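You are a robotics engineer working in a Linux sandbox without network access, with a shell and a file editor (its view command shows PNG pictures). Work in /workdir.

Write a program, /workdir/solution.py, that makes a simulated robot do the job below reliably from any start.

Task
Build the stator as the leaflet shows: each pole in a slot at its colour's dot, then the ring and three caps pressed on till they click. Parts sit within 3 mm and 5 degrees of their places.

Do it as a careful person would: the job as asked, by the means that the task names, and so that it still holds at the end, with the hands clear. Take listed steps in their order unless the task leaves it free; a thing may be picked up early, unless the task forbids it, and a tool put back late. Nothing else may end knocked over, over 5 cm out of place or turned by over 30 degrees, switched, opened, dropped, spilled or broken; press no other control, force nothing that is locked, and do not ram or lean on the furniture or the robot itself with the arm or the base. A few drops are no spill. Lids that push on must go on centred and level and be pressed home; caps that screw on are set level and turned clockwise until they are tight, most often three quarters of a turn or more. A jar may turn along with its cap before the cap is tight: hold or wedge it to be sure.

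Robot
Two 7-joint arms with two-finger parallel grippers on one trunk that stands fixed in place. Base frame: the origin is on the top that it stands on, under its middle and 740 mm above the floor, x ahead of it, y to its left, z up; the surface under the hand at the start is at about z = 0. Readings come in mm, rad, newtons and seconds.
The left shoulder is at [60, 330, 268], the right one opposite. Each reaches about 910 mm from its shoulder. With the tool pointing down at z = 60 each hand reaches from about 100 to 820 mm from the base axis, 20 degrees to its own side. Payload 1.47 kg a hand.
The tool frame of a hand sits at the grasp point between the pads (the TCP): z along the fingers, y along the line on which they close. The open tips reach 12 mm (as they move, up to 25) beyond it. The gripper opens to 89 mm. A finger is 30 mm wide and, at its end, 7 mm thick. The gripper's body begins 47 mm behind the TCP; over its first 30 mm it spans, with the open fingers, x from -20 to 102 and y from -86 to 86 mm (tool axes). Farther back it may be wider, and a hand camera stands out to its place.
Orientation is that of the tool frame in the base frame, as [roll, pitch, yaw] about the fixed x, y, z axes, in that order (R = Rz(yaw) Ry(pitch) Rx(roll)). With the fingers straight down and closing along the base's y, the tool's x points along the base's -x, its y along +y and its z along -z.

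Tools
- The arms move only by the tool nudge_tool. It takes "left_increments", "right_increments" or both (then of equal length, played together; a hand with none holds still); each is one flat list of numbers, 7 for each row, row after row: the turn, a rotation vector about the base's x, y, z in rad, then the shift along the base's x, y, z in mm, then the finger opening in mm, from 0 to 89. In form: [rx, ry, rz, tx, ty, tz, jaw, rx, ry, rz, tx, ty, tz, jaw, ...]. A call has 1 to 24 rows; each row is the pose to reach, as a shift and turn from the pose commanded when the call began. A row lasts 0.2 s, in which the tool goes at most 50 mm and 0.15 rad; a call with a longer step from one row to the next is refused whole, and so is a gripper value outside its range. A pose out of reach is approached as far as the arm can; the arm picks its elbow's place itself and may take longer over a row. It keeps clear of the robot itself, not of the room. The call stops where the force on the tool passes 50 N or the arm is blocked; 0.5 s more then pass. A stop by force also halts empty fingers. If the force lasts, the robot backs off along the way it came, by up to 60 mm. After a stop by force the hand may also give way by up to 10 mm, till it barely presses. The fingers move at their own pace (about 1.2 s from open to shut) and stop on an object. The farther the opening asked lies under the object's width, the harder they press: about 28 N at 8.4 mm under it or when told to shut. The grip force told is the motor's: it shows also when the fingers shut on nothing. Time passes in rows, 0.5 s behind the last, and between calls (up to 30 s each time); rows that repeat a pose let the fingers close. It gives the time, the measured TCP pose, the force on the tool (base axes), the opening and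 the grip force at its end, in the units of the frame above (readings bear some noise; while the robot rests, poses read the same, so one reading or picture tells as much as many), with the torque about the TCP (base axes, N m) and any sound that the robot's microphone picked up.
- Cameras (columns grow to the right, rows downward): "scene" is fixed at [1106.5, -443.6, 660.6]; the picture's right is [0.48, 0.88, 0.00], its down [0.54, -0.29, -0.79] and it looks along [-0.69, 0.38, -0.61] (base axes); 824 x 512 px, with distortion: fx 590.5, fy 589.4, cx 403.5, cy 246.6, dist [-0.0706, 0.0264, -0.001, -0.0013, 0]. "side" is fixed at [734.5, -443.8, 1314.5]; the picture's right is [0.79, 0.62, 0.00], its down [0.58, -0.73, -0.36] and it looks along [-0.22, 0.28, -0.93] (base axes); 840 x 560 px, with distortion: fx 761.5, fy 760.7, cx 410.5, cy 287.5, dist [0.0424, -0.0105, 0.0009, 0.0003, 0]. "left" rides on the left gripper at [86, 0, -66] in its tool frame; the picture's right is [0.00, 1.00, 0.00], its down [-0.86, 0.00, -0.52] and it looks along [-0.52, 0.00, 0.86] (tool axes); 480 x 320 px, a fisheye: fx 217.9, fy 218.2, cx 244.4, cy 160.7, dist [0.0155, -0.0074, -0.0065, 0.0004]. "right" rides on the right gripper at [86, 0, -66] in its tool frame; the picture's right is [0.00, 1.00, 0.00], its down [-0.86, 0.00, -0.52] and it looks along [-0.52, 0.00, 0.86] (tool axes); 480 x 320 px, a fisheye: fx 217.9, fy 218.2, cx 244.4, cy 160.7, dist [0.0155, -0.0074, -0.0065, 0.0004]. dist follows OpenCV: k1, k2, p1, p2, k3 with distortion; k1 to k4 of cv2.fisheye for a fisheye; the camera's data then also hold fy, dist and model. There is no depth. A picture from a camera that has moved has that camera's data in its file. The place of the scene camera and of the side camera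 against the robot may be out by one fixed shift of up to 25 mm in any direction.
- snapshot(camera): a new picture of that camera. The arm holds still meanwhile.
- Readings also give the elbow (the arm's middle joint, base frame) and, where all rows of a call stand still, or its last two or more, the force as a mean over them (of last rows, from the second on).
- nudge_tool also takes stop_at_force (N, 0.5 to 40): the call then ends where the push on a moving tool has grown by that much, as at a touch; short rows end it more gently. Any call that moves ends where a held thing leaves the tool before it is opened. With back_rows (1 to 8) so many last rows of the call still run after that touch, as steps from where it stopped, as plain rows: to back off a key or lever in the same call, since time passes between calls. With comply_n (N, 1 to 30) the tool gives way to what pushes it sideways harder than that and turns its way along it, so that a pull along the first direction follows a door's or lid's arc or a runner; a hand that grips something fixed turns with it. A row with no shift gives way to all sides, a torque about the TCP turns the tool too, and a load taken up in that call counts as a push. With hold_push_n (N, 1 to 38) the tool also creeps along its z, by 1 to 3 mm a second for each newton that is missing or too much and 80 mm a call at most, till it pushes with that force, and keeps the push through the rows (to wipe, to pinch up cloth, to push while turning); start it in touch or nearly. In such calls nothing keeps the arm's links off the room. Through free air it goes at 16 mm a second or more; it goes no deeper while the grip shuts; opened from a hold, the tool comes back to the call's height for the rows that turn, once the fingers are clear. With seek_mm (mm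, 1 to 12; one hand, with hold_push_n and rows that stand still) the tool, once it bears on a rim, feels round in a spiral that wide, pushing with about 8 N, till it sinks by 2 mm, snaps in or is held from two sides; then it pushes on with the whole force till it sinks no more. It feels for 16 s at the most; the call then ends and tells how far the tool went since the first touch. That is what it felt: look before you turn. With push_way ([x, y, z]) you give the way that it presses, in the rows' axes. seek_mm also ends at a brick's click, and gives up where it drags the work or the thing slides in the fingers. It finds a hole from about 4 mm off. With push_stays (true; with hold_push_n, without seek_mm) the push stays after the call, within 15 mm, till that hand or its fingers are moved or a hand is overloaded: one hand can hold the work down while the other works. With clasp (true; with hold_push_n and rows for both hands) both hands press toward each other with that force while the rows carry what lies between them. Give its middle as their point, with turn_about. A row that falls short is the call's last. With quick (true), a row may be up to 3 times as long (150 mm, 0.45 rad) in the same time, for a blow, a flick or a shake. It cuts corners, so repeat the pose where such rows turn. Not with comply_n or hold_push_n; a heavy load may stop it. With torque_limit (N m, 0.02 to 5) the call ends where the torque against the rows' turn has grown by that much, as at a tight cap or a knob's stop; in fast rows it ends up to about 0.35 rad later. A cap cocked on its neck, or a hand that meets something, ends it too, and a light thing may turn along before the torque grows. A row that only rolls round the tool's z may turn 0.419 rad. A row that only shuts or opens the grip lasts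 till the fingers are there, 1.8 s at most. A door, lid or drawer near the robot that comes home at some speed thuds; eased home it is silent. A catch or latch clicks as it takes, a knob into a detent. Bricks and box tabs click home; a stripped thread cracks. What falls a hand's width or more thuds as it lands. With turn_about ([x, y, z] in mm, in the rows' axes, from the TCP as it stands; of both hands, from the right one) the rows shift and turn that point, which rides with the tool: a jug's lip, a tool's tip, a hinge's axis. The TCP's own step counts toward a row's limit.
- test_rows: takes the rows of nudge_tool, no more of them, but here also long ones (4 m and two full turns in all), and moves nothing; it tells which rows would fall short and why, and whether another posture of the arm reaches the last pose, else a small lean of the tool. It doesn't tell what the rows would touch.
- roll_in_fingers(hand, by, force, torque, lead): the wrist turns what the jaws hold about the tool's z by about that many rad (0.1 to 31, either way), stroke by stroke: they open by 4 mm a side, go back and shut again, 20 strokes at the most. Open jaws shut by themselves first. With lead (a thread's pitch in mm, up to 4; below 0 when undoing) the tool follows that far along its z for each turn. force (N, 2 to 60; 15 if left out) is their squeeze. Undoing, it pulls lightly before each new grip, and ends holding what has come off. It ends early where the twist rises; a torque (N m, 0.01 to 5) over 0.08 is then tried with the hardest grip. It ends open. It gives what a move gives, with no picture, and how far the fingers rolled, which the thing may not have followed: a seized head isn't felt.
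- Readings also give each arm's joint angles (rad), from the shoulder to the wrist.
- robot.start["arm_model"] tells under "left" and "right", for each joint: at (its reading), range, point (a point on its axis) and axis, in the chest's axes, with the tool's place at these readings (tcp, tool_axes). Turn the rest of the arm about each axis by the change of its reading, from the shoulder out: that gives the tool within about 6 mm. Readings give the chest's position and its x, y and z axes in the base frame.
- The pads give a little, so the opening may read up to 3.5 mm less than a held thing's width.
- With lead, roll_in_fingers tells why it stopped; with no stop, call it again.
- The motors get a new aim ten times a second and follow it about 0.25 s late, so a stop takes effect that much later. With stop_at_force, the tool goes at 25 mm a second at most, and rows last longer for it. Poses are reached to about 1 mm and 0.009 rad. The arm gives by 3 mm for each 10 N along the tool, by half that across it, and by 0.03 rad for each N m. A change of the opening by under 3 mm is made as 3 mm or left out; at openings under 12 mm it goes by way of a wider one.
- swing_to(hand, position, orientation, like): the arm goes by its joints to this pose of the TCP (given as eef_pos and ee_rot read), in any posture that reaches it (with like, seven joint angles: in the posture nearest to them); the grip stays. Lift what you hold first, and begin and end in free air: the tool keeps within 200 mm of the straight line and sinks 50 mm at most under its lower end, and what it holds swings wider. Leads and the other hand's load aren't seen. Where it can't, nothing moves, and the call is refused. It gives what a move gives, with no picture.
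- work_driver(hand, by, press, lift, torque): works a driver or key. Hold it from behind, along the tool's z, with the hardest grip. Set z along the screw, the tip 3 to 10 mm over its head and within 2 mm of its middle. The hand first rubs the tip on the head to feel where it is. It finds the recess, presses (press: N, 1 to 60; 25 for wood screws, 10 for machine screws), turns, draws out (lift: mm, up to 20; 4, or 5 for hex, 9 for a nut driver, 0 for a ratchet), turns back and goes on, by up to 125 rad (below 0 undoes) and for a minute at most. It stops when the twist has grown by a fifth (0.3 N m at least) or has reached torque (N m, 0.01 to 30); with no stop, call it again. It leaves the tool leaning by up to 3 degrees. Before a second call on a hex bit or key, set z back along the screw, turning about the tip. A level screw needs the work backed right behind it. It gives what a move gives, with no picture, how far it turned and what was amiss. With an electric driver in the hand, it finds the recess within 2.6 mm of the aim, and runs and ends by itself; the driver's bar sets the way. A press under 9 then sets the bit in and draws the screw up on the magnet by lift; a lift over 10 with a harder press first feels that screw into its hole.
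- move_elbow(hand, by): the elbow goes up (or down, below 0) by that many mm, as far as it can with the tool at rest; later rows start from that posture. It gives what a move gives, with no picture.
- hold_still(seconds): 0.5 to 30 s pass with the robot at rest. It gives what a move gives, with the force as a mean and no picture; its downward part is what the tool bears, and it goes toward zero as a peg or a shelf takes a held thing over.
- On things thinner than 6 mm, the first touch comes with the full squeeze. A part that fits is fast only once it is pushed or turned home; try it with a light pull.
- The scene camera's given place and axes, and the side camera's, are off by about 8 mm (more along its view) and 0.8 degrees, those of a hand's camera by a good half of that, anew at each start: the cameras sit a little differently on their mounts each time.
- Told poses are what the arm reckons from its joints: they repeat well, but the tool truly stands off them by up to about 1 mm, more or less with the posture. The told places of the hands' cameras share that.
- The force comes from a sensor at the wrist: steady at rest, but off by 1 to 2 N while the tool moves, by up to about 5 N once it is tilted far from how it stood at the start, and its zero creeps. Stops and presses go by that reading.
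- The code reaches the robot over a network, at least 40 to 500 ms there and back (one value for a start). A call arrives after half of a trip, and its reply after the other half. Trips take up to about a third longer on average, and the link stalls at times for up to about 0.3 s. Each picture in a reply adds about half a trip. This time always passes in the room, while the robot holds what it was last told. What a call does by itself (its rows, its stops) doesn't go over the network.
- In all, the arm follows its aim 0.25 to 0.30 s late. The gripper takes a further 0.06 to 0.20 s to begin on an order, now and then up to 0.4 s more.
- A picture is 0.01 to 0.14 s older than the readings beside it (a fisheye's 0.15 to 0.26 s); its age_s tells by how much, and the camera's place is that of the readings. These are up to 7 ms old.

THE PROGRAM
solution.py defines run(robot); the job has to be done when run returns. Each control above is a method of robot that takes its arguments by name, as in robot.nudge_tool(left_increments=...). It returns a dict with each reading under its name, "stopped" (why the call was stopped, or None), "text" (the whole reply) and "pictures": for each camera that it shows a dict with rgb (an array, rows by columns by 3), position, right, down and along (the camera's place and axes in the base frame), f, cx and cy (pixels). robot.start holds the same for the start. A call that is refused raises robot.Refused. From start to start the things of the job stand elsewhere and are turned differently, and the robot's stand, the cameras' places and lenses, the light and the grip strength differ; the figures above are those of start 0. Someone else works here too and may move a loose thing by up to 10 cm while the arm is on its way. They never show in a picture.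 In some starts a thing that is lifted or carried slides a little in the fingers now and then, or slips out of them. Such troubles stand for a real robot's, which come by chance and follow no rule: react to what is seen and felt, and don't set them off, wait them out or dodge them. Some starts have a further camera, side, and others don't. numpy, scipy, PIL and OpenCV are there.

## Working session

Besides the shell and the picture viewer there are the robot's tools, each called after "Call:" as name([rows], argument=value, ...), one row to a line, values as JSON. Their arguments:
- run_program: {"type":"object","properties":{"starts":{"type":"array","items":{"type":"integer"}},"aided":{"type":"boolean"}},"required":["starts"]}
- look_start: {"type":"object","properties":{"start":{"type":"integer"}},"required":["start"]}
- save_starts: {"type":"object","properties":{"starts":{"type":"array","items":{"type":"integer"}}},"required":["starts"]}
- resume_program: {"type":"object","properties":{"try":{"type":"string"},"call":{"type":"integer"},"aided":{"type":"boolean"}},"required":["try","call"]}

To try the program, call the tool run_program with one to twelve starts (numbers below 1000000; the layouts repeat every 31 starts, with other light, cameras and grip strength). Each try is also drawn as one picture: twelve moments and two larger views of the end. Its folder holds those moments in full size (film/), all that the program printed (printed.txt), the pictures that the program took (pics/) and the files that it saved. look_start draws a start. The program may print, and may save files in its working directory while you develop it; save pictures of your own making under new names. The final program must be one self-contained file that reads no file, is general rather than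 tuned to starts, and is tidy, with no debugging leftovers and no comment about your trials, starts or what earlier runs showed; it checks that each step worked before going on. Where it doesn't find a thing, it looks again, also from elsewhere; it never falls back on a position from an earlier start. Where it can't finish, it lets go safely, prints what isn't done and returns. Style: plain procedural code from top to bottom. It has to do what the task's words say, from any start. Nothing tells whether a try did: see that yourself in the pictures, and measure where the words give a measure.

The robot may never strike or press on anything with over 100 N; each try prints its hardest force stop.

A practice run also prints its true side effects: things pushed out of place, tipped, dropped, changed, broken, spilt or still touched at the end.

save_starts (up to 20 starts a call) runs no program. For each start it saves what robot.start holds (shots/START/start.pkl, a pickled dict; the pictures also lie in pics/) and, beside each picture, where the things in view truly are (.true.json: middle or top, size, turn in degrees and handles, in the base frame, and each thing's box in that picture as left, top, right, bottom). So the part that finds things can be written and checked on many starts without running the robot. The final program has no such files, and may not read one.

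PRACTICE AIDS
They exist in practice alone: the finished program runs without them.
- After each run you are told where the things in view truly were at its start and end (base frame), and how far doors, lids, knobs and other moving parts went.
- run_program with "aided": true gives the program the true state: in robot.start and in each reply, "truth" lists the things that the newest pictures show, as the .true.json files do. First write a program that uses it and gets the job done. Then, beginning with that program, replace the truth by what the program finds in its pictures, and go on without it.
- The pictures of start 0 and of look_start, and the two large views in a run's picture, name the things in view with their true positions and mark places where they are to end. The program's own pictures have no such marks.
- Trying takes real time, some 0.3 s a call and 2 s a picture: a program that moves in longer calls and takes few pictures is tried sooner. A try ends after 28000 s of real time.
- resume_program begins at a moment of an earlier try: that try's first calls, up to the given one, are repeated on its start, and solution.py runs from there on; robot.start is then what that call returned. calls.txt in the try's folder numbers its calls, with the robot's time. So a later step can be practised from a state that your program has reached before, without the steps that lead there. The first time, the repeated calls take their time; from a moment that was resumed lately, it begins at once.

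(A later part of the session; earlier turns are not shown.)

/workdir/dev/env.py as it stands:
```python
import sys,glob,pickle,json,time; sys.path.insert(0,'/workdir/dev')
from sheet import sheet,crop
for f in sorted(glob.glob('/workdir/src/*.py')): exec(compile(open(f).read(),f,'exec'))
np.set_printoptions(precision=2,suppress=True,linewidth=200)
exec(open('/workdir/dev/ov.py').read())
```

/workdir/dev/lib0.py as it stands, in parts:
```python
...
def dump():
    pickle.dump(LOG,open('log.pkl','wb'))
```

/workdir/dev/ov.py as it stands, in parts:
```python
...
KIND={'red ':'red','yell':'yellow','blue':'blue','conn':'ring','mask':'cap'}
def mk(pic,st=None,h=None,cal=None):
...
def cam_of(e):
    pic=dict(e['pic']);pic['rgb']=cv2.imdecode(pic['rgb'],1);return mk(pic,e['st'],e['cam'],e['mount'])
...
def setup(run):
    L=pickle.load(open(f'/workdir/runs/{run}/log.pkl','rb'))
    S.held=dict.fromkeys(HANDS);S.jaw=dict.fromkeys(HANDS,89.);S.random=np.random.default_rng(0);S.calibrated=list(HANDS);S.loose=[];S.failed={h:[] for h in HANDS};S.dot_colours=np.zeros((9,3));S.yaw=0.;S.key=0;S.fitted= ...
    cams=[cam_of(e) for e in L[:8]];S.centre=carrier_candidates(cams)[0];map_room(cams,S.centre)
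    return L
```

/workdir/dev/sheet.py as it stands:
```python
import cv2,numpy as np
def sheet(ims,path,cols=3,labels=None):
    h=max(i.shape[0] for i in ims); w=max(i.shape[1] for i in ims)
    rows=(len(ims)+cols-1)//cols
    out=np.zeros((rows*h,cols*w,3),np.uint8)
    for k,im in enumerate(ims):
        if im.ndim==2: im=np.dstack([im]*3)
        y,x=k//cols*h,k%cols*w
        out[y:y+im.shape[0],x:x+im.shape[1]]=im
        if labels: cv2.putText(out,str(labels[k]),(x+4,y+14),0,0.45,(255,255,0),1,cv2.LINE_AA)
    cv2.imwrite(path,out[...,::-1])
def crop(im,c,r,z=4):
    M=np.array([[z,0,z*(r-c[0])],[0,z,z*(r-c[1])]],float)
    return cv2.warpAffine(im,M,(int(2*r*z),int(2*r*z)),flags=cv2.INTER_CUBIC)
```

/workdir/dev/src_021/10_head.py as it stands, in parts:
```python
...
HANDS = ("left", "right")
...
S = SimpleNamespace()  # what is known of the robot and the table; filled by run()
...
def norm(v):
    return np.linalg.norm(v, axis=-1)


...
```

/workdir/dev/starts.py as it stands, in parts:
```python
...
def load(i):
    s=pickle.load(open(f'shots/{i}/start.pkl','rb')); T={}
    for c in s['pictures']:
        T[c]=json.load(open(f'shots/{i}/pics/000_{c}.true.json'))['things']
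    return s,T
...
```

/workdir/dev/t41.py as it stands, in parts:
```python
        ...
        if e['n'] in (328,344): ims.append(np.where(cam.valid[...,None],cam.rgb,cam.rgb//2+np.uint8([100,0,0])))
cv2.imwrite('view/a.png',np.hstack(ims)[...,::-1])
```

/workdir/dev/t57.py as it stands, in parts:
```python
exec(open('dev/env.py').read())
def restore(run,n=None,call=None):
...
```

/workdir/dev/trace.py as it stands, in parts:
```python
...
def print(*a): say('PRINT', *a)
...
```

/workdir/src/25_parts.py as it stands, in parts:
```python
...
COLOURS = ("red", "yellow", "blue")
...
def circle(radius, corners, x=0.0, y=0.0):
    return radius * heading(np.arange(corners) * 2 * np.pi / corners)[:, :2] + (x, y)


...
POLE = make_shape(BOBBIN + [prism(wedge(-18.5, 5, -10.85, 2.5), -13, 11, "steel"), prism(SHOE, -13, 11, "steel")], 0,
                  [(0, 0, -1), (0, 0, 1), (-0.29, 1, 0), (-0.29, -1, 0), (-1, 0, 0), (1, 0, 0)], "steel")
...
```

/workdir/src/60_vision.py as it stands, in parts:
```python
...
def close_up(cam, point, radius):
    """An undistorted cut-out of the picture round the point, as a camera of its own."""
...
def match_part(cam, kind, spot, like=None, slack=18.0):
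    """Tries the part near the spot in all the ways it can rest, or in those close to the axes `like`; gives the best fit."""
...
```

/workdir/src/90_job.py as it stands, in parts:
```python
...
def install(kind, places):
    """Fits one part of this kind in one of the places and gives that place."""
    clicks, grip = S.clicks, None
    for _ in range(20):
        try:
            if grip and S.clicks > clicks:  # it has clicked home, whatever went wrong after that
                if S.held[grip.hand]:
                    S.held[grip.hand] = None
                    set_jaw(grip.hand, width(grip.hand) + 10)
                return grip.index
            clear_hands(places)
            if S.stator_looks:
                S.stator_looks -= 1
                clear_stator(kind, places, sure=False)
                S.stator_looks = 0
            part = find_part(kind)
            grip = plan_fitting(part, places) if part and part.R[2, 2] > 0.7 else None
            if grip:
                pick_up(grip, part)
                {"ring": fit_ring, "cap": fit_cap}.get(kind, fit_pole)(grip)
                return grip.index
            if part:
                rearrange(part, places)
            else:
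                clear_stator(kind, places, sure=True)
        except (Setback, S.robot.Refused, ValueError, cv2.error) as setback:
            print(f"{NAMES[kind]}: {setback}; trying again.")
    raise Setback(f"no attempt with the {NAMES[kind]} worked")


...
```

```bash
cd /workdir; for s in 2 9 12; do echo "--- $s"; grep "INJECT\|lies\|PRINT\|find_stray\|plan_pinch\|====" runs/027_start$s/trace.txt | cut -c1-190 | sed 's/np.int64//g; s/; trying again.//' | uniq -f1 -c | head -46 | cut -c5-; done
```

```text
--- 2
  1  102 install -> ==== red 1 clock 162.8 cpu 17
  1  132 INJECT red mode 2 slot 4 [('red', (1))]
  1  136    lies ['red [226, 321, 44]y152t11', 'red [300, 322, 31]y32t0'] [263.8 300.4   0. ]
  1  136 PRINT red pole: injected
  1  178 find_stray -> red [223.5 321.   55. ] votes 0.66 views 4 red [226, 321, 44]y152t11
  1  178 plan_pinch -> right cost 4.2 [227.8 316.8  69. ] open 68
  1  189 PRINT red pole: the part on the stator does not come free
  1  225 find_stray -> red [223.9 320.5  55. ] votes 0.70 views 4 red [227, 321, 44]y152t10
  1  225 plan_pinch -> left cost 3.8 [223.9 320.5  69. ] open 68
  1  243 PRINT red pole: the part on the stator does not come free
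  1  283 find_stray -> red [225.5 322.4  55. ] votes 0.70 views 4 red [227, 320, 43]y152t9
  1  283 plan_pinch -> left cost 3.9 [224.1 323.8  69. ] open 68
  1  300 PRINT red pole: the part on the stator does not come free
  1  349 install -> ==== red 7 clock 549.2 cpu 40
  5  601 PRINT red pole: the part is no longer where it was
  1  845 PRINT red pole: no hand gets a view of the place
  3  895 PRINT red pole: the part is no longer where it was
  1 1064 PRINT red pole: no hand gets a view of the place
  1 1140 PRINT red pole: the part is no longer where it was
  1 1149 PRINT red pole: no hand can take the part where it lies
  1 1178 PRINT red pole: the part is no longer where it was
  2 1184 PRINT red pole: no hand gets a view of the place
  2 1220 PRINT red pole: the part is no longer where it was
  1 1235 PRINT red pole: no hand gets a view of the place
  2 1281 PRINT red pole: the part is no longer where it was
  1 1306 PRINT Not done, as no attempt with the red pole worked: red pole, yellow pole, yellow pole, yellow pole, blue pole, blue pole, blue pole, ring, cap, cap, cap.
--- 9
  1   89 INJECT red mode 1 slot 6 []
  1   92    lies [] [ 415.9 -119.6    0. ]
  1   92 PRINT red pole: injected
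  1  110 find_stray -> red [481.5 -61.   87. ] votes 0.14 views 4 red [566, -99, 13]y149t90
  1  141 install -> ==== red 6 clock 207.1 cpu 21
  1  172 install -> ==== red 3 clock 261.7 cpu 27
  1  227 install -> ==== red 0 clock 368.1 cpu 41
  1  259 install -> ==== yellow 4 clock 423.7 cpu 46
  1  295 install -> ==== yellow 7 clock 501.4 cpu 52
  1  314 INJECT yellow mode 0 slot 1 [('red', (6)), ('red', (3)), ('red', (0)), ('yellow', (4)), ('yellow', (7))]
  1  317    lies ['yell[376, -108, 31]y163t0', 'yell[424, -161, 31]y-77t0'] [ 416.5 -121.4    0. ]
  1  317 PRINT yellow pole: injected
  1  331 find_stray -> yellow [ 346.2 -100.7   87. ] votes 0.07 views 4 yell[376, -108, 31]y163t0
  1  496 install -> ==== yellow 1 clock 868.5 cpu 91
  1  528 install -> ==== blue 5 clock 918.9 cpu 95
  1  561 install -> ==== blue 8 clock 990.2 cpu 99
  1  583 INJECT blue mode 0 slot 2 [('red', (6)), ('red', (3)), ('red', (0)), ('yellow', (4)), ('yellow', (7)), ('yellow', (1)), ('blue', 
  1  586    lies ['blue[448, -145, 31]y-37t0', 'blue[377, -135, 31]y-158t0'] [ 416.8 -121.     0. ]
  1  586 PRINT blue pole: injected
  1  610 find_stray -> blue [428. -32.  67.] votes 0.09 views 4 blue[429, 55, 13]y95t90
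  1  716 install -> ==== blue 2 clock 1266.9 cpu 126
  1  755 install -> ==== ring 0 clock 1330.6 cpu 132
  1  787 install -> ==== cap 1 clock 1382.0 cpu 134
  1  803 INJECT cap mode 1 slot 2 [('red', (6)), ('red', (3)), ('red', (0)), ('yellow', (4)), ('yellow', (7)), ('yellow', (1)), ('blue', (
  1  806    lies ['mask[456, -107, 59]y71t0', 'mask[396, -120, 70]y-147t0'] [ 416.3 -119.8    0. ]
  1  806 PRINT cap: injected
  1  826 find_stray -> cap [ 456.4 -105.8   63. ] votes 0.88 views 4 mask[456, -107, 59]y71t0
  1  826 plan_pinch -> right cost 1.2 [ 458.2 -104.8   76. ] open 40
  1  876 install -> ==== cap 2 clock 1540.2 cpu 145
  1  925 INJECT cap mode 0 slot 0 [('red', (6)), ('red', (3)), ('red', (0)), ('yellow', (4)), ('yellow', (7)), ('yellow', (1)), ('blue', (
  1  928    lies ['mask[425, -137, 70]y-62t0', 'mask[346, -71, 7]y133t90', 'mask[396, -120, 70]y-147t0'] [ 416.3 -120.9    0. ]
  1  928 PRINT cap: injected
  1  950 find_stray -> cap [346.  -71.9  15. ] votes 0.68 views 4 mask[346, -71, 7]y133t90
  1  950 plan_pinch -> right cost 3.0 [337.4 -66.9  27. ] open 40
  1 1030 install -> ==== cap 0 clock 1832.4 cpu 170
  1 1030 PRINT The stator is built.
--- 12
  1   98 INJECT red mode 2 slot 0 []
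  1  102    lies [] [ 363.5 -255.4    0. ]
  1  102 PRINT red pole: injected
  1  115 find_stray -> red [ 445.8 -220.5   83. ] votes 0.13 views 4 red [516, -177, 19]y63t0
  2  138 PRINT red pole: the right arm cannot swing there (it found no way there; nothing moved)
  1  194 PRINT red pole: stopped (right hand): the held thing left the tool; the commanded pose is now the measured one
  1  256 install -> ==== red 6 clock 403.0 cpu 53
  1  286 install -> ==== red 0 clock 452.4 cpu 58
  1  318 install -> ==== red 3 clock 505.6 cpu 64
  1  348 install -> ==== yellow 1 clock 552.5 cpu 68
  1  379 install -> ==== yellow 7 clock 601.9 cpu 72
  1  410 install -> ==== yellow 4 clock 653.4 cpu 76
  1  431 INJECT blue mode 0 slot 2 [('red', (6)), ('red', (0)), ('red', (3)), ('yellow', (1)), ('yellow', (7)), ('yellow', (4))]
  1  434    lies ['blue[355, -215, 31]y102t0'] [ 363.7 -255.1    0. ]
  1  434 PRINT blue pole: injected
  1  449 find_stray -> blue [ 356.1 -212.8   47. ] votes 0.67 views 4 blue[355, -215, 31]y102t0
  1  449 plan_pinch -> right cost 7.9 [ 355.1 -211.1   76. ] open 68
  1  456 PRINT blue pole: the fingers shut on nothing
  1  471 find_stray -> blue [ 355.9 -212.8   47. ] votes 0.65 views 4 blue[355, -215, 31]y102t0
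  1  471 plan_pinch -> right cost 7.5 [ 355.9 -212.8   76. ] open 68
  1  476 PRINT blue pole: the fingers shut on nothing
  1  496 find_stray -> blue [ 355.9 -212.9   47. ] votes 0.65 views 4 blue[355, -215, 31]y102t0
  1  496 plan_pinch -> right cost 8.0 [ 355.9 -212.9   76. ] open 68
  1  502 PRINT blue pole: the fingers shut on nothing
  1  535 install -> ==== blue 8 clock 854.8 cpu 90
  1  570 PRINT blue pole: the part does not go in
  1  595 find_stray -> blue [ 356.2 -213.    47. ] votes 0.64 views 4 blue[355, -215, 31]y102t0
  1  595 plan_pinch -> right cost 7.9 [ 356.7 -215.    76. ] open 68
  1  601 PRINT blue pole: the fingers shut on nothing
  1  616 find_stray -> blue [ 355.8 -210.3   47. ] votes 0.65 views 4 blue[355, -215, 31]y102t0
  1  616 plan_pinch -> right cost 8.3 [ 354.8 -212.1   76. ] open 68
  1  622 PRINT blue pole: the fingers shut on nothing
  1  640 find_stray -> blue [ 356. -213.   47.] votes 0.65 views 4 blue[355, -215, 31]y102t0
  1  640 plan_pinch -> right cost 8.0 [ 355.5 -211.1   76. ] open 68
  1  645 PRINT blue pole: the fingers shut on nothing
  1  659 PRINT blue pole: stopped in row 5 (right hand): the held thing left the tool; the commanded pose is now the measured one
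  1  695 PRINT blue pole: the part does not go in
  1  715 find_stray -> blue [ 356.3 -212.7   47. ] votes 0.66 views 4 blue[355, -215, 31]y101t0
  1  715 plan_pinch -> right cost 8.0 [ 356.3 -212.7   76. ] open 68
  1  721 PRINT blue pole: the fingers shut on nothing
  1  734 find_stray -> blue [ 355.9 -213.    47. ] votes 0.66 views 4 blue[355, -215, 31]y101t0
  1  734 plan_pinch -> right cost 8.2 [ 355.9 -211.    76. ] open 68
  1  739 PRINT blue pole: the fingers shut on nothing
  1  753 find_stray -> blue [ 356.1 -212.7   47. ] votes 0.65 views 4 blue[355, -215, 31]y101t0
  1  753 plan_pinch -> right cost 8.0 [ 356.1 -212.7   76. ] open 68
  1  758 PRINT blue pole: the fingers shut on nothing
```

```bash
cd /workdir; for s in 10 11 14; do echo "--- $s"; grep "INJECT\|lies\|PRINT\|find_stray\|plan_pinch\|====" runs/027_start$s/trace.txt | sed "s/np.int64//g; s/; trying again.//; s/\[('.*//; s/clock.*//; s/; the commanded.*//" | cut -c1-150 | uniq -f1 -c | awk '/INJECT/{c=0} {c++} c<16' | cut -c6-; done
```

```text
--- 10
 1   82 PRINT red pole: the right arm has taken another posture than was asked
 1  103 INJECT red mode 2 slot 2 []
 1  107    lies [] [ 359.9 -264.9    0. ]
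 1  107 PRINT red pole: injected
 1  126 find_stray -> red [ 380.2 -177.3   67. ] votes 0.12 views 4 red [375, -106, 13]y118t90
 1  186 install -> ==== red 2 
 1  201 PRINT red pole: the right arm cannot swing there (it found no way there; nothing moved)
 1  240 install -> ==== red 5 
 3  263 PRINT red pole: the right arm cannot swing there (it found no way there; nothing moved)
 1  375 install -> ==== red 8 
 1  405 install -> ==== yellow 0 
 1  437 install -> ==== yellow 3 
 1  470 install -> ==== yellow 6 
 1  486 INJECT blue mode 0 slot 1 
 1  489    lies ['blue[390, -232, 47]y49t19'] [ 360.  -264.9    0. ]
 1  489 PRINT blue pole: injected
 1  503 find_stray -> blue [ 392.6 -227.5   59. ] votes 0.65 views 4 blue[390, -232, 47]y49t19
 1  503 plan_pinch -> right cost 0.9 [ 392.6 -227.5   76. ] open 68
 1  511 PRINT blue pole: the part on the stator does not come free
 1  526 find_stray -> blue [ 392.7 -229.8   59. ] votes 0.66 views 4 blue[389, -232, 47]y49t14
 1  526 plan_pinch -> right cost 1.0 [ 392.7 -229.8   76. ] open 68
 1  574 install -> ==== blue 1 
 1  608 install -> ==== blue 4 
 1  626 INJECT blue mode 0 slot 7 
 1  629    lies ['blue[318, -257, 31]y167t0', 'blue[386, -234, 31]y49t0', 'blue[406, -407, 13]y160t90'] [ 359.3 -265.1    0. ]
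 1  629 PRINT blue pole: injected
 1  642 find_stray -> blue [ 386.4 -350.2   43. ] votes 0.14 views 4 blue[406, -407, 13]y160t90
 1  695 install -> ==== blue 7 
 1  714 INJECT ring mode 0 slot 0 
 1  717    lies ['conn[360, -261, 71]y-56t27'] [ 359.1 -265.5    0. ]
 1  717 PRINT ring: injected
 1  730 find_stray -> ring [ 361.5 -266.8   71. ] votes 0.72 views 4 conn[360, -261, 71]y-56t27
 1  765 PRINT ring: there is no free way for the right arm
 1  856 PRINT No look from there: there is no free way for the right arm.
 1  884 PRINT ring: no hand can take the part where it lies
 1  966 PRINT No look from there: there is no free way for the right arm.
 1  990 PRINT ring: no hand gets a view of the place
 1 1061 PRINT No look from there: there is no free way for the right arm.
 1 1076 PRINT ring: no hand can take the part where it lies
 1 1089 PRINT No look from there: the left arm cannot swing there (it found no way there; nothing moved).
 1 1195 PRINT ring: no hand gets a view of the place
 1 1261 PRINT No look from there: there is no free way for the right arm.
 1 1309 PRINT ring: the right arm cannot swing there (it found no way there; nothing moved)
--- 11
 1  103 install -> ==== red 5 
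 1  120 INJECT red mode 1 slot 2 
 1  123    lies ['red [331, 299, 31]y-176t0', 'red [366, 435, 13]y-67t90'] [374.1 301.2   0. ]
 1  123 PRINT red pole: injected
 1  136 find_stray -> red [373.9 389.   51. ] votes 0.08 views 4 red [366, 435, 13]y-67t90
 1  203 install -> ==== red 8 
 1  422 install -> ==== red 2 
 1  439 INJECT yellow mode 0 slot 3 
 1  442    lies ['yell[362, 346, 47]y104t20'] [374.  301.9   0. ]
 1  442 PRINT yellow pole: injected
 1  455 find_stray -> yellow [361.4 351.4  55. ] votes 0.71 views 4 yell[362, 346, 47]y104t20
 1  455 plan_pinch -> left cost 0.9 [361.4 351.4  76. ] open 68
 1  462 PRINT yellow pole: the part on the stator does not come free
 1  477 find_stray -> yellow [360.7 349.1  59. ] votes 0.72 views 4 yell[362, 345, 47]y104t13
 1  477 plan_pinch -> left cost 0.8 [360.7 349.1  76. ] open 68
 1  522 install -> ==== yellow 3 
 1  538 PRINT yellow pole: stopped in row 6 (left hand): the held thing left the tool
 1  555 find_stray -> yellow [433.2 349.3  87. ] votes 0.12 views 4 yell[363, 342, 31]y103t0
 1  569 PRINT yellow pole: stopped in row 4 (left hand): the held thing left the tool
 1  584 find_stray -> yellow [425.7 374.3  79. ] votes 0.15 views 4 yell[363, 342, 31]y103t0
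 1  599 INJECT yellow mode 1 slot 6 
 1  602    lies ['yell[363, 343, 31]y102t0'] [373.2 301.8   0. ]
 1  602 PRINT yellow pole: injected
 1  615 find_stray -> yellow [313.1 366.7  59. ] votes 0.14 views 4 yell[363, 343, 31]y102t0
 1  754 install -> ==== yellow 0 
 1  765 PRINT yellow pole: the part is no longer where it was
 1  786 INJECT yellow mode 2 slot 6 
 1  790    lies ['yell[339, 271, 48]y-137t17', 'yell[411, 290, 31]y-18t180', 'yell[363, 343, 31]y102t0'] [373.  301.6   0. ]
 1  790 PRINT yellow pole: injected
 1  804 find_stray -> yellow [338.1 266.6  59. ] votes 0.74 views 4 yell[339, 271, 48]y-137t17
 1  804 plan_pinch -> left cost 0.8 [338.1 266.6  75.1] open 68
 1  811 PRINT yellow pole: the part on the stator does not come free
 1  824 find_stray -> yellow [312.4 239.3  19. ] votes 0.69 views 4 yell[310, 236, 21]y47t105
 1  824 plan_pinch -> left cost 1.1 [312.4 239.3  39. ] open 68
 1  899 install -> ==== yellow 6 
 1  929 install -> ==== blue 4 
 1  946 PRINT blue pole: stopped in row 7 (right hand): the held thing left the tool
 1  961 find_stray -> blue [290.3 276.9  87. ] votes 0.11 views 4 blue[340, 326, 31]y144t0
 1  994 install -> ==== blue 7 
 1 1032 install -> ==== blue 1 
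 1 1049 INJECT ring mode 1 slot 0 
 1 1052    lies ['conn[352, 342, 64]y150t0'] [375.  302.2   0. ]
 1 1052 PRINT ring: injected
 1 1065 find_stray -> ring [348.1 340.5  39. ] votes 0.78 views 4 conn[352, 342, 64]y150t0
 1 1065 plan_pinch -> left cost 16.0 [348.1 340.5  76. ] open 89
 1 1114 install -> ==== ring 0 
 1 1138 INJECT cap mode 2 slot 2 
 1 1142    lies ['mask[389, 304, 72]y-67t0'] [371.9 301.5   0. ]
 1 1142 PRINT cap: injected
 1 1160 find_stray -> cap [389.5 306.2  75. ] votes 0.67 views 4 mask[389, 304, 72]y-67t0
 1 1160 plan_pinch -> left cost 0.6 [389.5 306.2  96. ] open 40
 1 1206 install -> ==== cap 2 
 1 1222 PRINT cap: stopped (left hand): the held thing left the tool
 1 1245 find_stray -> cap [381.8 321.5  63. ] votes 0.47 views 4 mask[389, 304, 70]y-80t0
 1 1245 plan_pinch -> left cost 5.3 [385.4 335.   86.5] open 40
 1 1254 PRINT cap: the fingers shut on nothing
 1 1275 find_stray -> cap [452.3 296.7  87. ] votes 0.41 views 4 mask[389, 304, 70]y-80t0
 1 1275 plan_pinch -> left cost 0.5 [452.3 296.7  96. ] open 40
 1 1281 PRINT cap: the fingers shut on nothing
 1 1304 find_stray -> cap [379.5 321.3  59. ] votes 0.45 views 4 mask[389, 304, 70]y-80t0
 1 1304 plan_pinch -> left cost 9.6 [382.7 332.9  86.5] open 40
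 1 1391 INJECT cap mode 1 slot 0 
 1 1394    lies ['mask[363, 284, 70]y-161t0', 'mask[390, 304, 70]y-80t0'] [372.1 301.3   0. ]
 1 1394 PRINT cap: injected
 1 1410 find_stray -> cap [457. 279.  87.] votes 0.44 views 4 mask[390, 304, 70]y-80t0
 1 1410 plan_pinch -> left cost 1.1 [457. 279.  96.] open 40
 1 1416 PRINT cap: the fingers shut on nothing
 1 1430 find_stray -> cap [382.  321.5  63. ] votes 0.46 views 4 mask[390, 304, 70]y-80t0
 1 1430 plan_pinch -> left cost 4.8 [388.  331.9  86.5] open 40
 1 1441 PRINT cap: the fingers shut on nothing
 1 1460 find_stray -> cap [457.  288.9  87. ] votes 0.47 views 4 mask[390, 304, 70]y-80t0
 1 1460 plan_pinch -> left cost 0.5 [457.  288.9  96. ] open 40
 1 1466 PRINT cap: the fingers shut on nothing
 1 1532 install -> ==== cap 0 
 1 1532 PRINT The stator is built.
--- 14
 1  122 install -> ==== red 7 
 1  144 INJECT red mode 2 slot 1 
 1  148    lies ['red [264, 183, 31]y-86t0', 'red [298, 249, 46]y34t17'] [259.8 223.7   0. ]
 1  148 PRINT red pole: injected
 1  170 find_stray -> red [303.  251.2  55. ] votes 0.69 views 4 red [298, 249, 46]y34t17
 1  170 plan_pinch -> left cost 1.0 [303.  251.2  69. ] open 68
 1  177 PRINT red pole: the part on the stator does not come free
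 1  198 find_stray -> red [299.1 251.5  59. ] votes 0.67 views 4 red [296, 249, 47]y34t13
 1  198 plan_pinch -> left cost 1.2 [301. 252.  68.] open 68
 1  243 install -> ==== red 1 
 1  281 install -> ==== red 4 
 1  305 INJECT yellow mode 0 slot 8 
 1  308    lies ['yell[378, 133, 13]y-141t90'] [259.4 221.8   0. ]
 1  308 PRINT yellow pole: injected
 1  328 find_stray -> yellow [331.4 170.3  47. ] votes 0.22 views 4 yell[378, 133, 13]y-141t90
 1  384 install -> ==== yellow 8 
 1  402 INJECT yellow mode 1 slot 2 
 1  405    lies ['yell[289, 194, 31]y-46t180', 'yell[275, 360, 13]y29t90'] [259.7 222.9   0. ]
 1  405 PRINT yellow pole: injected
 1  428 find_stray -> yellow [279.2 310.3  39. ] votes 0.19 views 4 yell[275, 360, 13]y29t90
 1  464 PRINT yellow pole: the part is no longer where it was
 1  500 install -> ==== yellow 5 
 1  523 INJECT yellow mode 2 slot 2 
 1  527    lies ['yell[287, 193, 31]y-45t180', 'yell[270, 266, 46]y74t16', 'yell[217, 213, 31]y-166t0'] [257.2 222.3   0. ]
 1  527 PRINT yellow pole: injected
 1  548 find_stray -> yellow [273.  267.9  55. ] votes 0.69 views 4 yell[270, 266, 46]y74t16
 1  548 plan_pinch -> right cost 1.8 [273.5 266.   76. ] open 68
 1  556 PRINT yellow pole: the part on the stator does not come free
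 1  580 find_stray -> yellow [272.4 267.5  59. ] votes 0.73 views 4 yell[270, 265, 47]y75t14
 1  580 plan_pinch -> right cost 1.5 [272.4 267.5  76. ] open 68
 1  633 install -> ==== yellow 2 
 1  664 install -> ==== blue 0 
 1  684 INJECT blue mode 0 slot 6 
 1  687    lies ['blue[232, 188, 41]y-126t9', 'blue[299, 218, 31]y-6t0'] [257.3 222.3   0. ]
 1  687 PRINT blue pole: injected
 1  708 find_stray -> blue [230.9 182.7  55. ] votes 0.67 views 4 blue[232, 188, 41]y-126t9
 1  708 plan_pinch -> right cost 1.3 [229.5 181.3  76. ] open 68
 1  715 PRINT blue pole: the part on the stator does not come free
 1  733 find_stray -> blue [232.4 184.9  55. ] votes 0.66 views 4 blue[233, 188, 42]y-126t8
 1  733 plan_pinch -> right cost 0.9 [232.4 184.9  76. ] open 68
 1  742 PRINT blue pole: the part on the stator does not come free
 1  764 find_stray -> blue [232.4 184.6  55. ] votes 0.66 views 4 blue[233, 188, 39]y-126t7
 1  764 plan_pinch -> right cost 1.5 [232.9 186.6  76. ] open 68
 1  773 PRINT blue pole: the part on the stator does not come free
 1  813 PRINT blue pole: the part does not go in
 1  842 find_stray -> blue [232.7 187.1  47. ] votes 0.65 views 4 blue[234, 189, 31]y-126t0
 1  842 plan_pinch -> right cost 8.2 [232.7 187.1  76. ] open 68
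```

```bash
cd /workdir; echo 2; grep "match_part" runs/027_start2/trace.txt | grep -v NONE | awk '$1>349' | cut -c1-130 | head -14; echo 10; grep "match_part" runs/027_start10/trace.txt | grep -v NONE | awk '$1>730' | cut -c1-130 | head -12;  echo 11; awk '$1>=599 && $1<=754' runs/027_start11/trace.txt | grep "match_part\|pick_up \|set_down" | grep -v "NONE\|held"| cut -c1-130; echo 14;  awk '$1>=305 && $1<=384' runs/027_start14/trace.txt | grep "match_part\|pick_up \|set_down" | grep -v "NONE\|held"| cut -c1-130; python - <<'E'
import pickle,glob
for f in sorted(glob.glob('runs/0[12]*/log.pkl')):
    try: L=pickle.load(open(f,'rb'))
    except Exception: continue
    bad={(t['name'],round(t['centre'][0],-1),round(t['centre'][1],-1)) for e in L for t in (e.get('truth') or []) if 'pole' in t['name'] and abs(t['centre'][2]-31)<2 and t.get('tilt',0)>150}
    if bad: print(f,bad)
E
```

```text
2
 517 match_part -> red [267.6 244.2  19. ] y15.1 up1.0 mis0.63 mk1.0 li0.75 red [267, 259, 31]y-88t0
 594 match_part -> red [ 471.6 -845.9   18.5] y88.1 up0.0 mis0.33 mk0.0 li0.35 mask[328, -51, 9]y-161t0
 597 match_part -> red [ 467.7 -840.    18.5] y-89.4 up0.0 mis0.35 mk0.6 li0.35 mask[328, -51, 9]y-161t0
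 607 match_part -> red [ 434.1 -837.3   19. ] y-172.4 up1.0 mis0.63 mk1.0 li0.39 mask[328, -51, 9]y-161t0
 610 match_part -> red [ 468.8 -841.9   18.5] y-90.9 up0.0 mis0.30 mk0.4 li0.36 mask[328, -51, 9]y-161t0
 620 match_part -> red [ 308.8 -843.7   19. ] y124.4 up1.0 mis0.48 mk1.0 li0.41 mask[328, -51, 9]y-161t0
 744 match_part -> red [ 307.7 -839.3   19. ] y119.7 up1.0 mis0.48 mk0.8 li0.38 mask[328, -51, 9]y-161t0
 763 match_part -> red [ 466.7 -845.    18.5] y-90.7 up0.0 mis0.40 mk1.0 li0.36 mask[328, -51, 9]y-161t0
 766 match_part -> red [ 467.4 -840.9   18.5] y-90.2 up0.0 mis0.36 mk0.8 li0.38 mask[328, -51, 9]y-161t0
 891 match_part -> red [ 463.3 -836.9   19. ] y-178.9 up1.0 mis0.28 mk1.0 li0.44 mask[328, -51, 9]y-161t0
1003 match_part -> red [ 466.6 -845.5   18.5] y-90.6 up0.0 mis0.41 mk1.0 li0.37 mask[328, -51, 9]y-161t0
1006 match_part -> red [ 467.3 -840.5   18.5] y-89.7 up0.0 mis0.35 mk0.8 li0.37 mask[328, -51, 9]y-161t0
1012 match_part -> red [ 450.9 -840.2   19. ] y121.6 up1.0 mis0.44 mk0.8 li0.41 mask[328, -51, 9]y-161t0
1133 match_part -> red [ 453.7 -839.2   18.5] y90.9 up0.0 mis0.43 mk1.0 li0.36 mask[328, -51, 9]y-161t0
10
 871 match_part -> ring [-78.7 -19.   12.5] y159.1 up-1.0 mis0.44 mk0.0 li0.92 blue[318, -259, 31]y167t0
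 884 match_part -> ring [-69.9   6.6  12.5] y5.7 up-1.0 mis0.30 mk0.0 li0.65 blue[318, -259, 31]y167t0
1073 match_part -> ring [-86.8  -7.2  12.5] y9.7 up-1.0 mis0.58 mk0.0 li0.98 blue[318, -259, 31]y167t0
1076 match_part -> ring [-81.8 -24.3  12.5] y84.6 up-1.0 mis0.50 mk0.0 li0.97 blue[318, -259, 31]y167t0
1514 match_part -> ring [-80.1 -18.9  12.5] y135.9 up-1.0 mis0.45 mk0.0 li0.94 blue[318, -259, 31]y167t0
1518 match_part -> ring [-73.9 -11.5  12.5] y140.2 up-1.0 mis0.31 mk0.0 li0.81 blue[318, -259, 31]y167t0
1860 match_part -> ring [-80.4 -10.3  12.5] y42.4 up-1.0 mis0.42 mk0.0 li0.90 yell[333, -235, 31]y127t0
1863 match_part -> ring [-79.4 -27.9  12.5] y124.5 up-1.0 mis0.52 mk0.0 li0.97 blue[318, -259, 31]y167t0
2106 match_part -> ring [-80.5   5.9  12.5] y-166.8 up-1.0 mis0.32 mk0.0 li0.90 blue[318, -259, 31]y167t0
2241 match_part -> ring [-85.2  15.2  12.5] y-2.7 up-1.0 mis0.41 mk0.0 li0.97 yell[333, -235, 31]y127t0
2244 match_part -> ring [-77.5  29.4  12.5] y11.1 up-1.0 mis0.53 mk0.0 li0.93 yell[333, -235, 31]y127t0
2580 match_part -> ring [-84.7  14.7  12.5] y45.1 up-1.0 mis0.39 mk0.0 li0.96 yell[333, -235, 31]y127t0
11
 618 match_part -> yellow [252.5 408.5  13.3] y86.7 up-0.0 mis0.57 mk0.5 li0.97 yell[249, 409, 13]y86t90
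 621 match_part -> yellow [251.7 409.3  13.3] y85.6 up-0.0 mis0.33 mk0.7 li0.91 yell[249, 409, 13]y86t90
 621 pick_up left cost 6.6 index None tilt -17>-17 [ 5.  0. 15.]
 625 match_part -> yellow [251.5 408.9  13.3] y86.8 up-0.0 mis0.49 mk0.0 li0.92 yell[249, 409, 13]y86t90
 627 match_part -> yellow [251.1 409.4  13.3] y86.6 up-0.0 mis0.72 mk0.0 li0.98 yell[249, 409, 13]y86t90
 632 set_down left [520.   0.   0.] cost 5.5
 643 match_part -> yellow [521.5   0.4  13.3] y172.2 up-0.0 mis0.26 mk0.0 li0.83 yell[521, 0, 13]y172t90
 648 match_part -> yellow [521.2  -1.8  13.3] y172.3 up0.0 mis0.26 mk0.2 li0.87 yell[521, 0, 13]y172t90
 648 pick_up right cost 4.0 index None tilt -8>60 [ 3.   0.  13.8]
 652 match_part -> yellow [521.2  -1.3  13.3] y172.2 up0.0 mis0.28 mk0.4 li0.87 yell[521, 0, 13]y172t90
 654 match_part -> yellow [520.7  -1.3  13.3] y171.6 up0.0 mis0.29 mk-0.5 li0.94 yell[521, 0, 13]y172t90
 658 set_down right [320. -80.   0.] cost 8.1
 670 match_part -> yellow [321.7 -86.5  18. ] y6.3 up-1.0 mis0.24 mk0.0 li0.86 yell[322, -86, 19]y6t180
 670 pick_up right cost 2.5 index None tilt -8>60 [ 0.   0.  12.5]
 674 match_part -> yellow [321.6 -86.4  18. ] y6.1 up-1.0 mis0.22 mk0.0 li0.83 yell[322, -86, 19]y6t180
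 676 match_part -> yellow [321.6 -86.4  18. ] y6.0 up-1.0 mis0.33 mk0.0 li0.67 yell[322, -86, 19]y6t180
 681 set_down right [540. -20.   0.] cost 11.2
 699 match_part -> yellow [538.6 -20.2  13.3] y-86.1 up0.0 mis0.26 mk1.0 li0.62 yell[536, -20, 13]y-87t90
 702 match_part -> yellow [535.5 -20.3  13.3] y-87.2 up-0.0 mis0.29 mk0.4 li0.83 yell[536, -20, 13]y-87t90
 702 pick_up left cost 4.2 index None tilt -8>60 [ 3.   0.  13.8]
 706 match_part -> yellow [535.6 -19.8  13.3] y-87.0 up-0.0 mis0.31 mk0.3 li0.84 yell[536, -20, 13]y-87t90
 708 match_part -> yellow [535.1 -19.8  13.3] y-86.8 up-0.0 mis0.25 mk0.3 li0.91 yell[536, -20, 13]y-87t90
 712 set_down left [ 260. -100.    0.] cost 7.1
 725 match_part -> yellow [262.6 -96.2  19. ] y-31.5 up1.0 mis0.12 mk-0.3 li0.84 yell[262, -96, 19]y-31t180
 725 pick_up left cost 2.5 index 0 tilt 0>0 [ 0.   1.1 37.5]
 732 match_part -> yellow [263.5 -95.8  19. ] y-31.3 up1.0 mis0.14 mk-0.7 li0.96 yell[262, -96, 19]y-31t180
 734 match_part -> yellow [263.9 -95.5  19. ] y-30.9 up1.0 mis0.17 mk-0.8 li0.83 yell[262, -96, 19]y-31t180
14
 331 match_part -> yellow [377.  132.5  13.3] y-141.0 up0.0 mis0.28 mk0.0 li0.72 yell[378, 133, 13]y-141t90
 334 match_part -> yellow [377.8 131.9  13.3] y-141.1 up0.0 mis0.32 mk1.0 li0.83 yell[378, 133, 13]y-141t90
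 334 pick_up left cost 6.7 index None tilt -8>60 [ 3.   0.  13.8]
 338 match_part -> yellow [377.3 132.1  13.3] y-140.9 up0.0 mis0.28 mk1.0 li0.81 yell[378, 133, 13]y-141t90
 340 match_part -> yellow [378.  131.7  13.3] y-141.2 up0.0 mis0.27 mk0.9 li0.92 yell[378, 133, 13]y-141t90
 344 set_down left [480. -40.   0.] cost 8.9
 356 match_part -> yellow [474.6 -44.4  19. ] y-69.5 up1.0 mis0.14 mk-0.3 li0.97 yell[475, -44, 19]y-69t180
 356 pick_up right cost 2.9 index 8 tilt 0>0 [ 0.  -1.1 37.5]
 361 match_part -> yellow [475.1 -43.8  19. ] y-69.3 up1.0 mis0.13 mk-0.3 li0.81 yell[475, -44, 19]y-69t180
 363 match_part -> yellow [474.5 -44.   19. ] y-69.5 up1.0 mis0.19 mk-0.5 li0.75 yell[475, -44, 19]y-69t180Traceback (most recent call last):
  File "<stdin>", line 5, in <module>
AttributeError: 'tuple' object has no attribute 'get'
```

```bash
cd /workdir; cat > dev/t59.py <<'E'
exec(open('dev/env.py').read())
def views(run,ns,kind='yellow'):
    L=pickle.load(open(f'runs/{run}/log.pkl','rb'));out=[]
    S.held=dict.fromkeys(HANDS);S.jaw=dict.fromkeys(HANDS,89.)
    for n,xy in ns:
        e=[e for e in L if e['n']==n][0];cam=cam_of(e)
        v=close_up(cam,np.array([*xy,20.]),30);im=np.uint8(np.clip(255*(cv2.resize(v.rgb,(250,250),interpolation=cv2.INTER_CUBIC).clip(0,255)/255)**.8,0,255))
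        cv2.putText(im,str(n),(2,14),0,.5,(255,255,255));out.append(im)
    return out
A=views('027_start14',[(331,(378,133)),(334,(378,133)),(338,(378,133)),(340,(378,133)),(356,(475,-44)),(361,(475,-44)),(363,(475,-44))])
B=views('027_start11',[(648,(521,0)),(670,(322,-86)),(702,(536,-20)),(725,(262,-96)),(734,(262,-96))])
import re
T=[l.split() for l in open('runs/027_start14/trace.txt') if 'match_part -> yellow' in l and 't0' in l and 'NONE' not in l]
C=[]
for l in [l for l in open('runs/027_start14/trace.txt') if 'match_part -> yellow' in l and l.strip().endswith('t0') and 'NONE' not in l][:3]:
    print(l.strip());m=re.search(r'yell\[(-?\d+), (-?\d+)',l);C+=views('027_start14',[(int(l.split()[0]),(int(m[1]),int(m[2])))])
ims=A+B+C;from PIL import Image
Image.fromarray(np.vstack([np.hstack(ims[i:i+5]) for i in (0,5,10)])).save('view/a.png')
E
python dev/t59.py
```

```text
293 match_part -> yellow [327.7  82.1  19. ] y78.3 up1.0 mis0.09 mk1.0 li0.97 yell[328, 82, 19]y78t0
298 match_part -> yellow [326.6  82.4  19. ] y77.7 up1.0 mis0.12 mk1.0 li0.94 yell[328, 82, 19]y78t0
300 match_part -> yellow [326.5  82.4  19. ] y77.6 up1.0 mis0.18 mk1.0 li0.91 yell[328, 82, 19]y78t0
```

View /workdir/view/a.png

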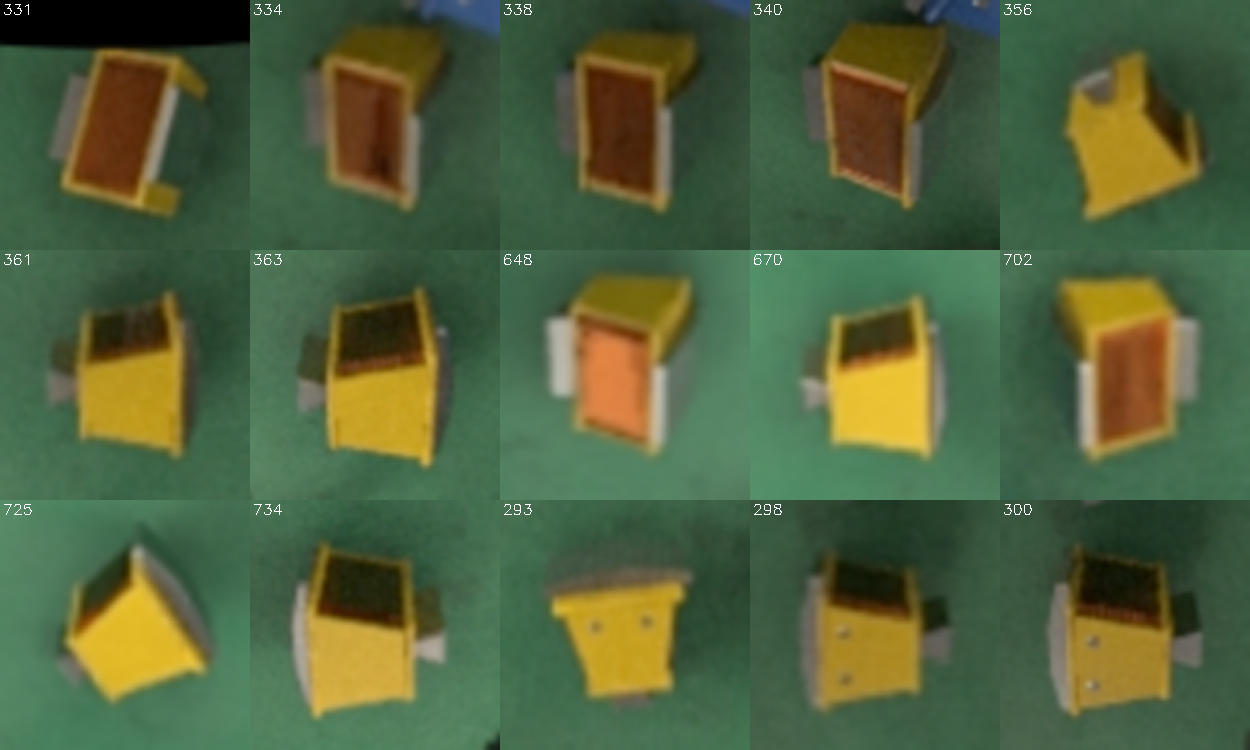

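```bash
cd /workdir; cat > dev/t60.py <<'E'
exec(open('dev/env.py').read())
import re
# collect all pole matches with their pictures
D=[]
for f in sorted(glob.glob('runs/0[12]*/trace.txt')):
    run=f.split('/')[1]
    if run<'013': continue
    try: L={e['n']:e for e in pickle.load(open(f'runs/{run}/log.pkl','rb'))}
    except Exception: continue
    for l in open(f):
        m=re.match(r' *(\d+) match_part -> (red|yellow|blue|ring|cap) \[ *(\S+) +(\S+) +(\S+?) *\] y(\S+) up(\S+) mis(\S+) mk(\S+) li(\S+)',l)
        if not m or int(m[1]) not in L or not L[int(m[1])].get('truth'): continue
        e=L[int(m[1])];p=np.array([float(m[i]) for i in (3,4,5)])
        ts=[t for t in e['truth'] if KIND.get(t['name'][:4])==m[2] and norm(np.array(t['centre'][:2])-p[:2])<8 and t['centre'][2]<25]
        D.append(dict(run=run,n=int(m[1]),kind=m[2],p=p,yaw=float(m[6]),up=float(m[7]),mis=float(m[8]),mk=float(m[9]),li=float(m[10]),t=ts[0] if ts else None,e=e))
print(len(D),[d['t'] for d in D if d['t'] and d['t']['tilt']==90][0])
for k in ('red','yellow','blue','ring','cap'):
    for real in (1,0):
        x=np.array([(d['li'],d['mis']) for d in D if d['kind']==k and bool(d['t'])==real]).reshape(-1,2)
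        if len(x): print(k,real,len(x),'li',np.percentile(x[:,0],[0,1,5,50,95,100]),'mis',np.percentile(x[:,1],[0,5,50,95,99,100]))
for k in COLOURS:
    print(k,{t:sum(1 for d in D if d['kind']==k and d['t'] and round(d['t']['tilt']/90)==t) for t in (0,1,2)},np.percentile([d['mk'] for d in D if d['kind']==k and d['t'] and d['t']['tilt']<10],[0,1,5,50]))
rng=np.random.default_rng(0)
keep=[d for d in D if d['t'] and d['kind'] in COLOURS and (d['t']['tilt']>10 or rng.random()<.15 or d['mk']<0.9)]
pickle.dump(keep,open('dev/poles.pkl','wb'));print(len(keep))
E
python dev/t60.py
```

```text
2506 {'name': 'blue stator pole', 'centre': [358.0, 72.0, 18.0], 'size': [37.0, 35.0, 38.0], 'yaw': -143.0, 'tilt': 90, 'foot_top_z': [0.0, 37.0]}
red 1 663 li [0.43 0.69 0.87 1.05 1.15 1.29] mis [0.06 0.08 0.13 0.34 0.44 0.65]
red 0 95 li [0.35 0.35 0.36 0.79 0.87 1.09] mis [0.17 0.22 0.51 0.7  0.74 0.75]
yellow 1 539 li [0.58 0.63 0.78 0.91 1.07 1.19] mis [0.06 0.09 0.14 0.32 0.41 0.72]
blue 1 529 li [0.55 0.6  0.8  1.   1.29 1.31] mis [0.05 0.06 0.11 0.29 0.44 0.57]
blue 0 18 li [0.43 0.44 0.48 0.72 0.97 1.  ] mis [0.18 0.25 0.55 0.7  0.72 0.73]
ring 1 114 li [0.82 0.84 0.87 0.94 1.03 1.06] mis [0.06 0.07 0.12 0.19 0.21 0.32]
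ring 0 25 li [0.54 0.56 0.63 0.88 0.97 0.98] mis [0.08 0.08 0.42 0.64 0.71 0.73]
cap 1 445 li [0.71 1.07 1.17 1.47 1.5  1.5 ] mis [0.09 0.18 0.26 0.36 0.5  0.67]
cap 0 78 li [0.36 0.71 1.37 1.5  1.5  1.5 ] mis [0.   0.01 0.13 0.62 0.69 0.69]
red {0: 566, 1: 85, 2: 12} [0.4 0.6 0.8 1. ]
yellow {0: 429, 1: 83, 2: 27} [-0.1  0.7  0.9  1. ]
blue {0: 480, 1: 40, 2: 9} [0.  0.2 0.4 1. ]
656
```

```bash
cd /workdir; cat > dev/t61.py <<'E'
exec(open('dev/env.py').read())
from multiprocessing import Pool
def leaflet_mask(cam): return np.zeros(cam.rgb.shape[:2],bool)
S.held=dict.fromkeys(HANDS);S.jaw=dict.fromkeys(HANDS,89.)
def job(d):
    cam=cam_of(d['e']);r=match_part(cam,d['kind'],d['p'])
    if r is None: return None
    return dict(run=d['run'],n=d['n'],kind=d['kind'],t=d['t'],p=r.p,R=r.R,mk=r.marked,mis=r.misfit,view=close_up(cam,r.p,POLE.radius+5))
D=pickle.load(open('dev/poles.pkl','rb'))
with Pool(2) as P: R=[r for r in P.map(job,D,8) if r]
pickle.dump(R,open('dev/poles2.pkl','wb'));print(len(R))
E
time python dev/t61.py; cat > dev/t62.py <<'E'
exec(open('dev/env.py').read())
D=pickle.load(open('dev/poles2.pkl','rb'))
def pins(view,p,R,mode):
    eye=(view.origin-p)@R;end=np.sign(eye[2]);facing=(abs(eye[2])-17)/norm(eye)
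    shifts=np.stack(np.meshgrid(*[np.arange(-1.5,1.6,0.5)]*2),-1).reshape(-1,1,2)
    probe=np.vstack([circle(0.6,4),circle(3.4,12)])
    out=[]
    for side in (-1,1):
        pts=np.concatenate([shifts+probe+(7.2,6.1*side),np.full((len(shifts),len(probe),1),17.8*end)],-1)
        s=(p+pts@R.T-view.origin)@view.axes.T;px=s[...,:2]/s[...,2:]*view.focal+view.half
        c=np.log(cv2.remap(view.rgb,px.astype(np.float32),None,cv2.INTER_LINEAR)+10)
        ground=np.median(c[:,4:],1);tint=np.median(ground,0);tint=tint-tint.mean()
        if mode==0: v=(ground-c[:,:4].mean(1))@tint/(tint@tint)
        elif mode==1: sat=c@tint/(tint@tint);v=np.percentile(sat[:,4:],25,axis=1)-sat[:,:4].mean(1)
        elif mode==2: sat=c@tint/(tint@tint);v=(sat[:,4:10]+sat[:,10:]).min(1)/2-sat[:,:4].mean(1)
        out.append(v)
    return np.mean(out,0).max(),facing,view.pixel*view.focal
if __name__=='__main__':
  for mode in (0,1,2):
    print('mode',mode)
    for k in COLOURS:
        for t in (0,2):
            x=np.array([pins(d['view'],d['p'],d['R'],mode) for d in D if d['kind']==k and round(d['t']['tilt']/90)==t])
            print(k,t,len(x),np.percentile(x[:,0],[0,1,5,50,95,100]).round(3).tolist())
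        x=np.array([pins(d['view'],d['p'],d['R'],mode) for d in D if d['kind']==k and round(d['t']['tilt']/90)==1])
        print(k,'lying',np.sort(x[x[:,1]>0.25,0]*100).round().astype(int).tolist())
E
python dev/t62.py
```

```text
Still running in the background as job /tmp/bash_jobs.1000/d9ce975e4afe (pid 7909).
```

```bash
sleep 20; cat /tmp/bash_jobs.1000/d9ce975e4afe/stdout /tmp/bash_jobs.1000/d9ce975e4afe/stderr; ps aux --sort=-%cpu | head -5 | cut -c1-160; free -m
```

```text
USER       PID %CPU %MEM    VSZ   RSS TTY      STAT START   TIME COMMAND
root      7513  0.4  0.0      0     0 ?        I    15:32   0:26 [kdamond.0]
               total        used        free      shared  buff/cache   available
Mem:            3984         598        3271          13         355        3385
Swap:              0           0           0
```

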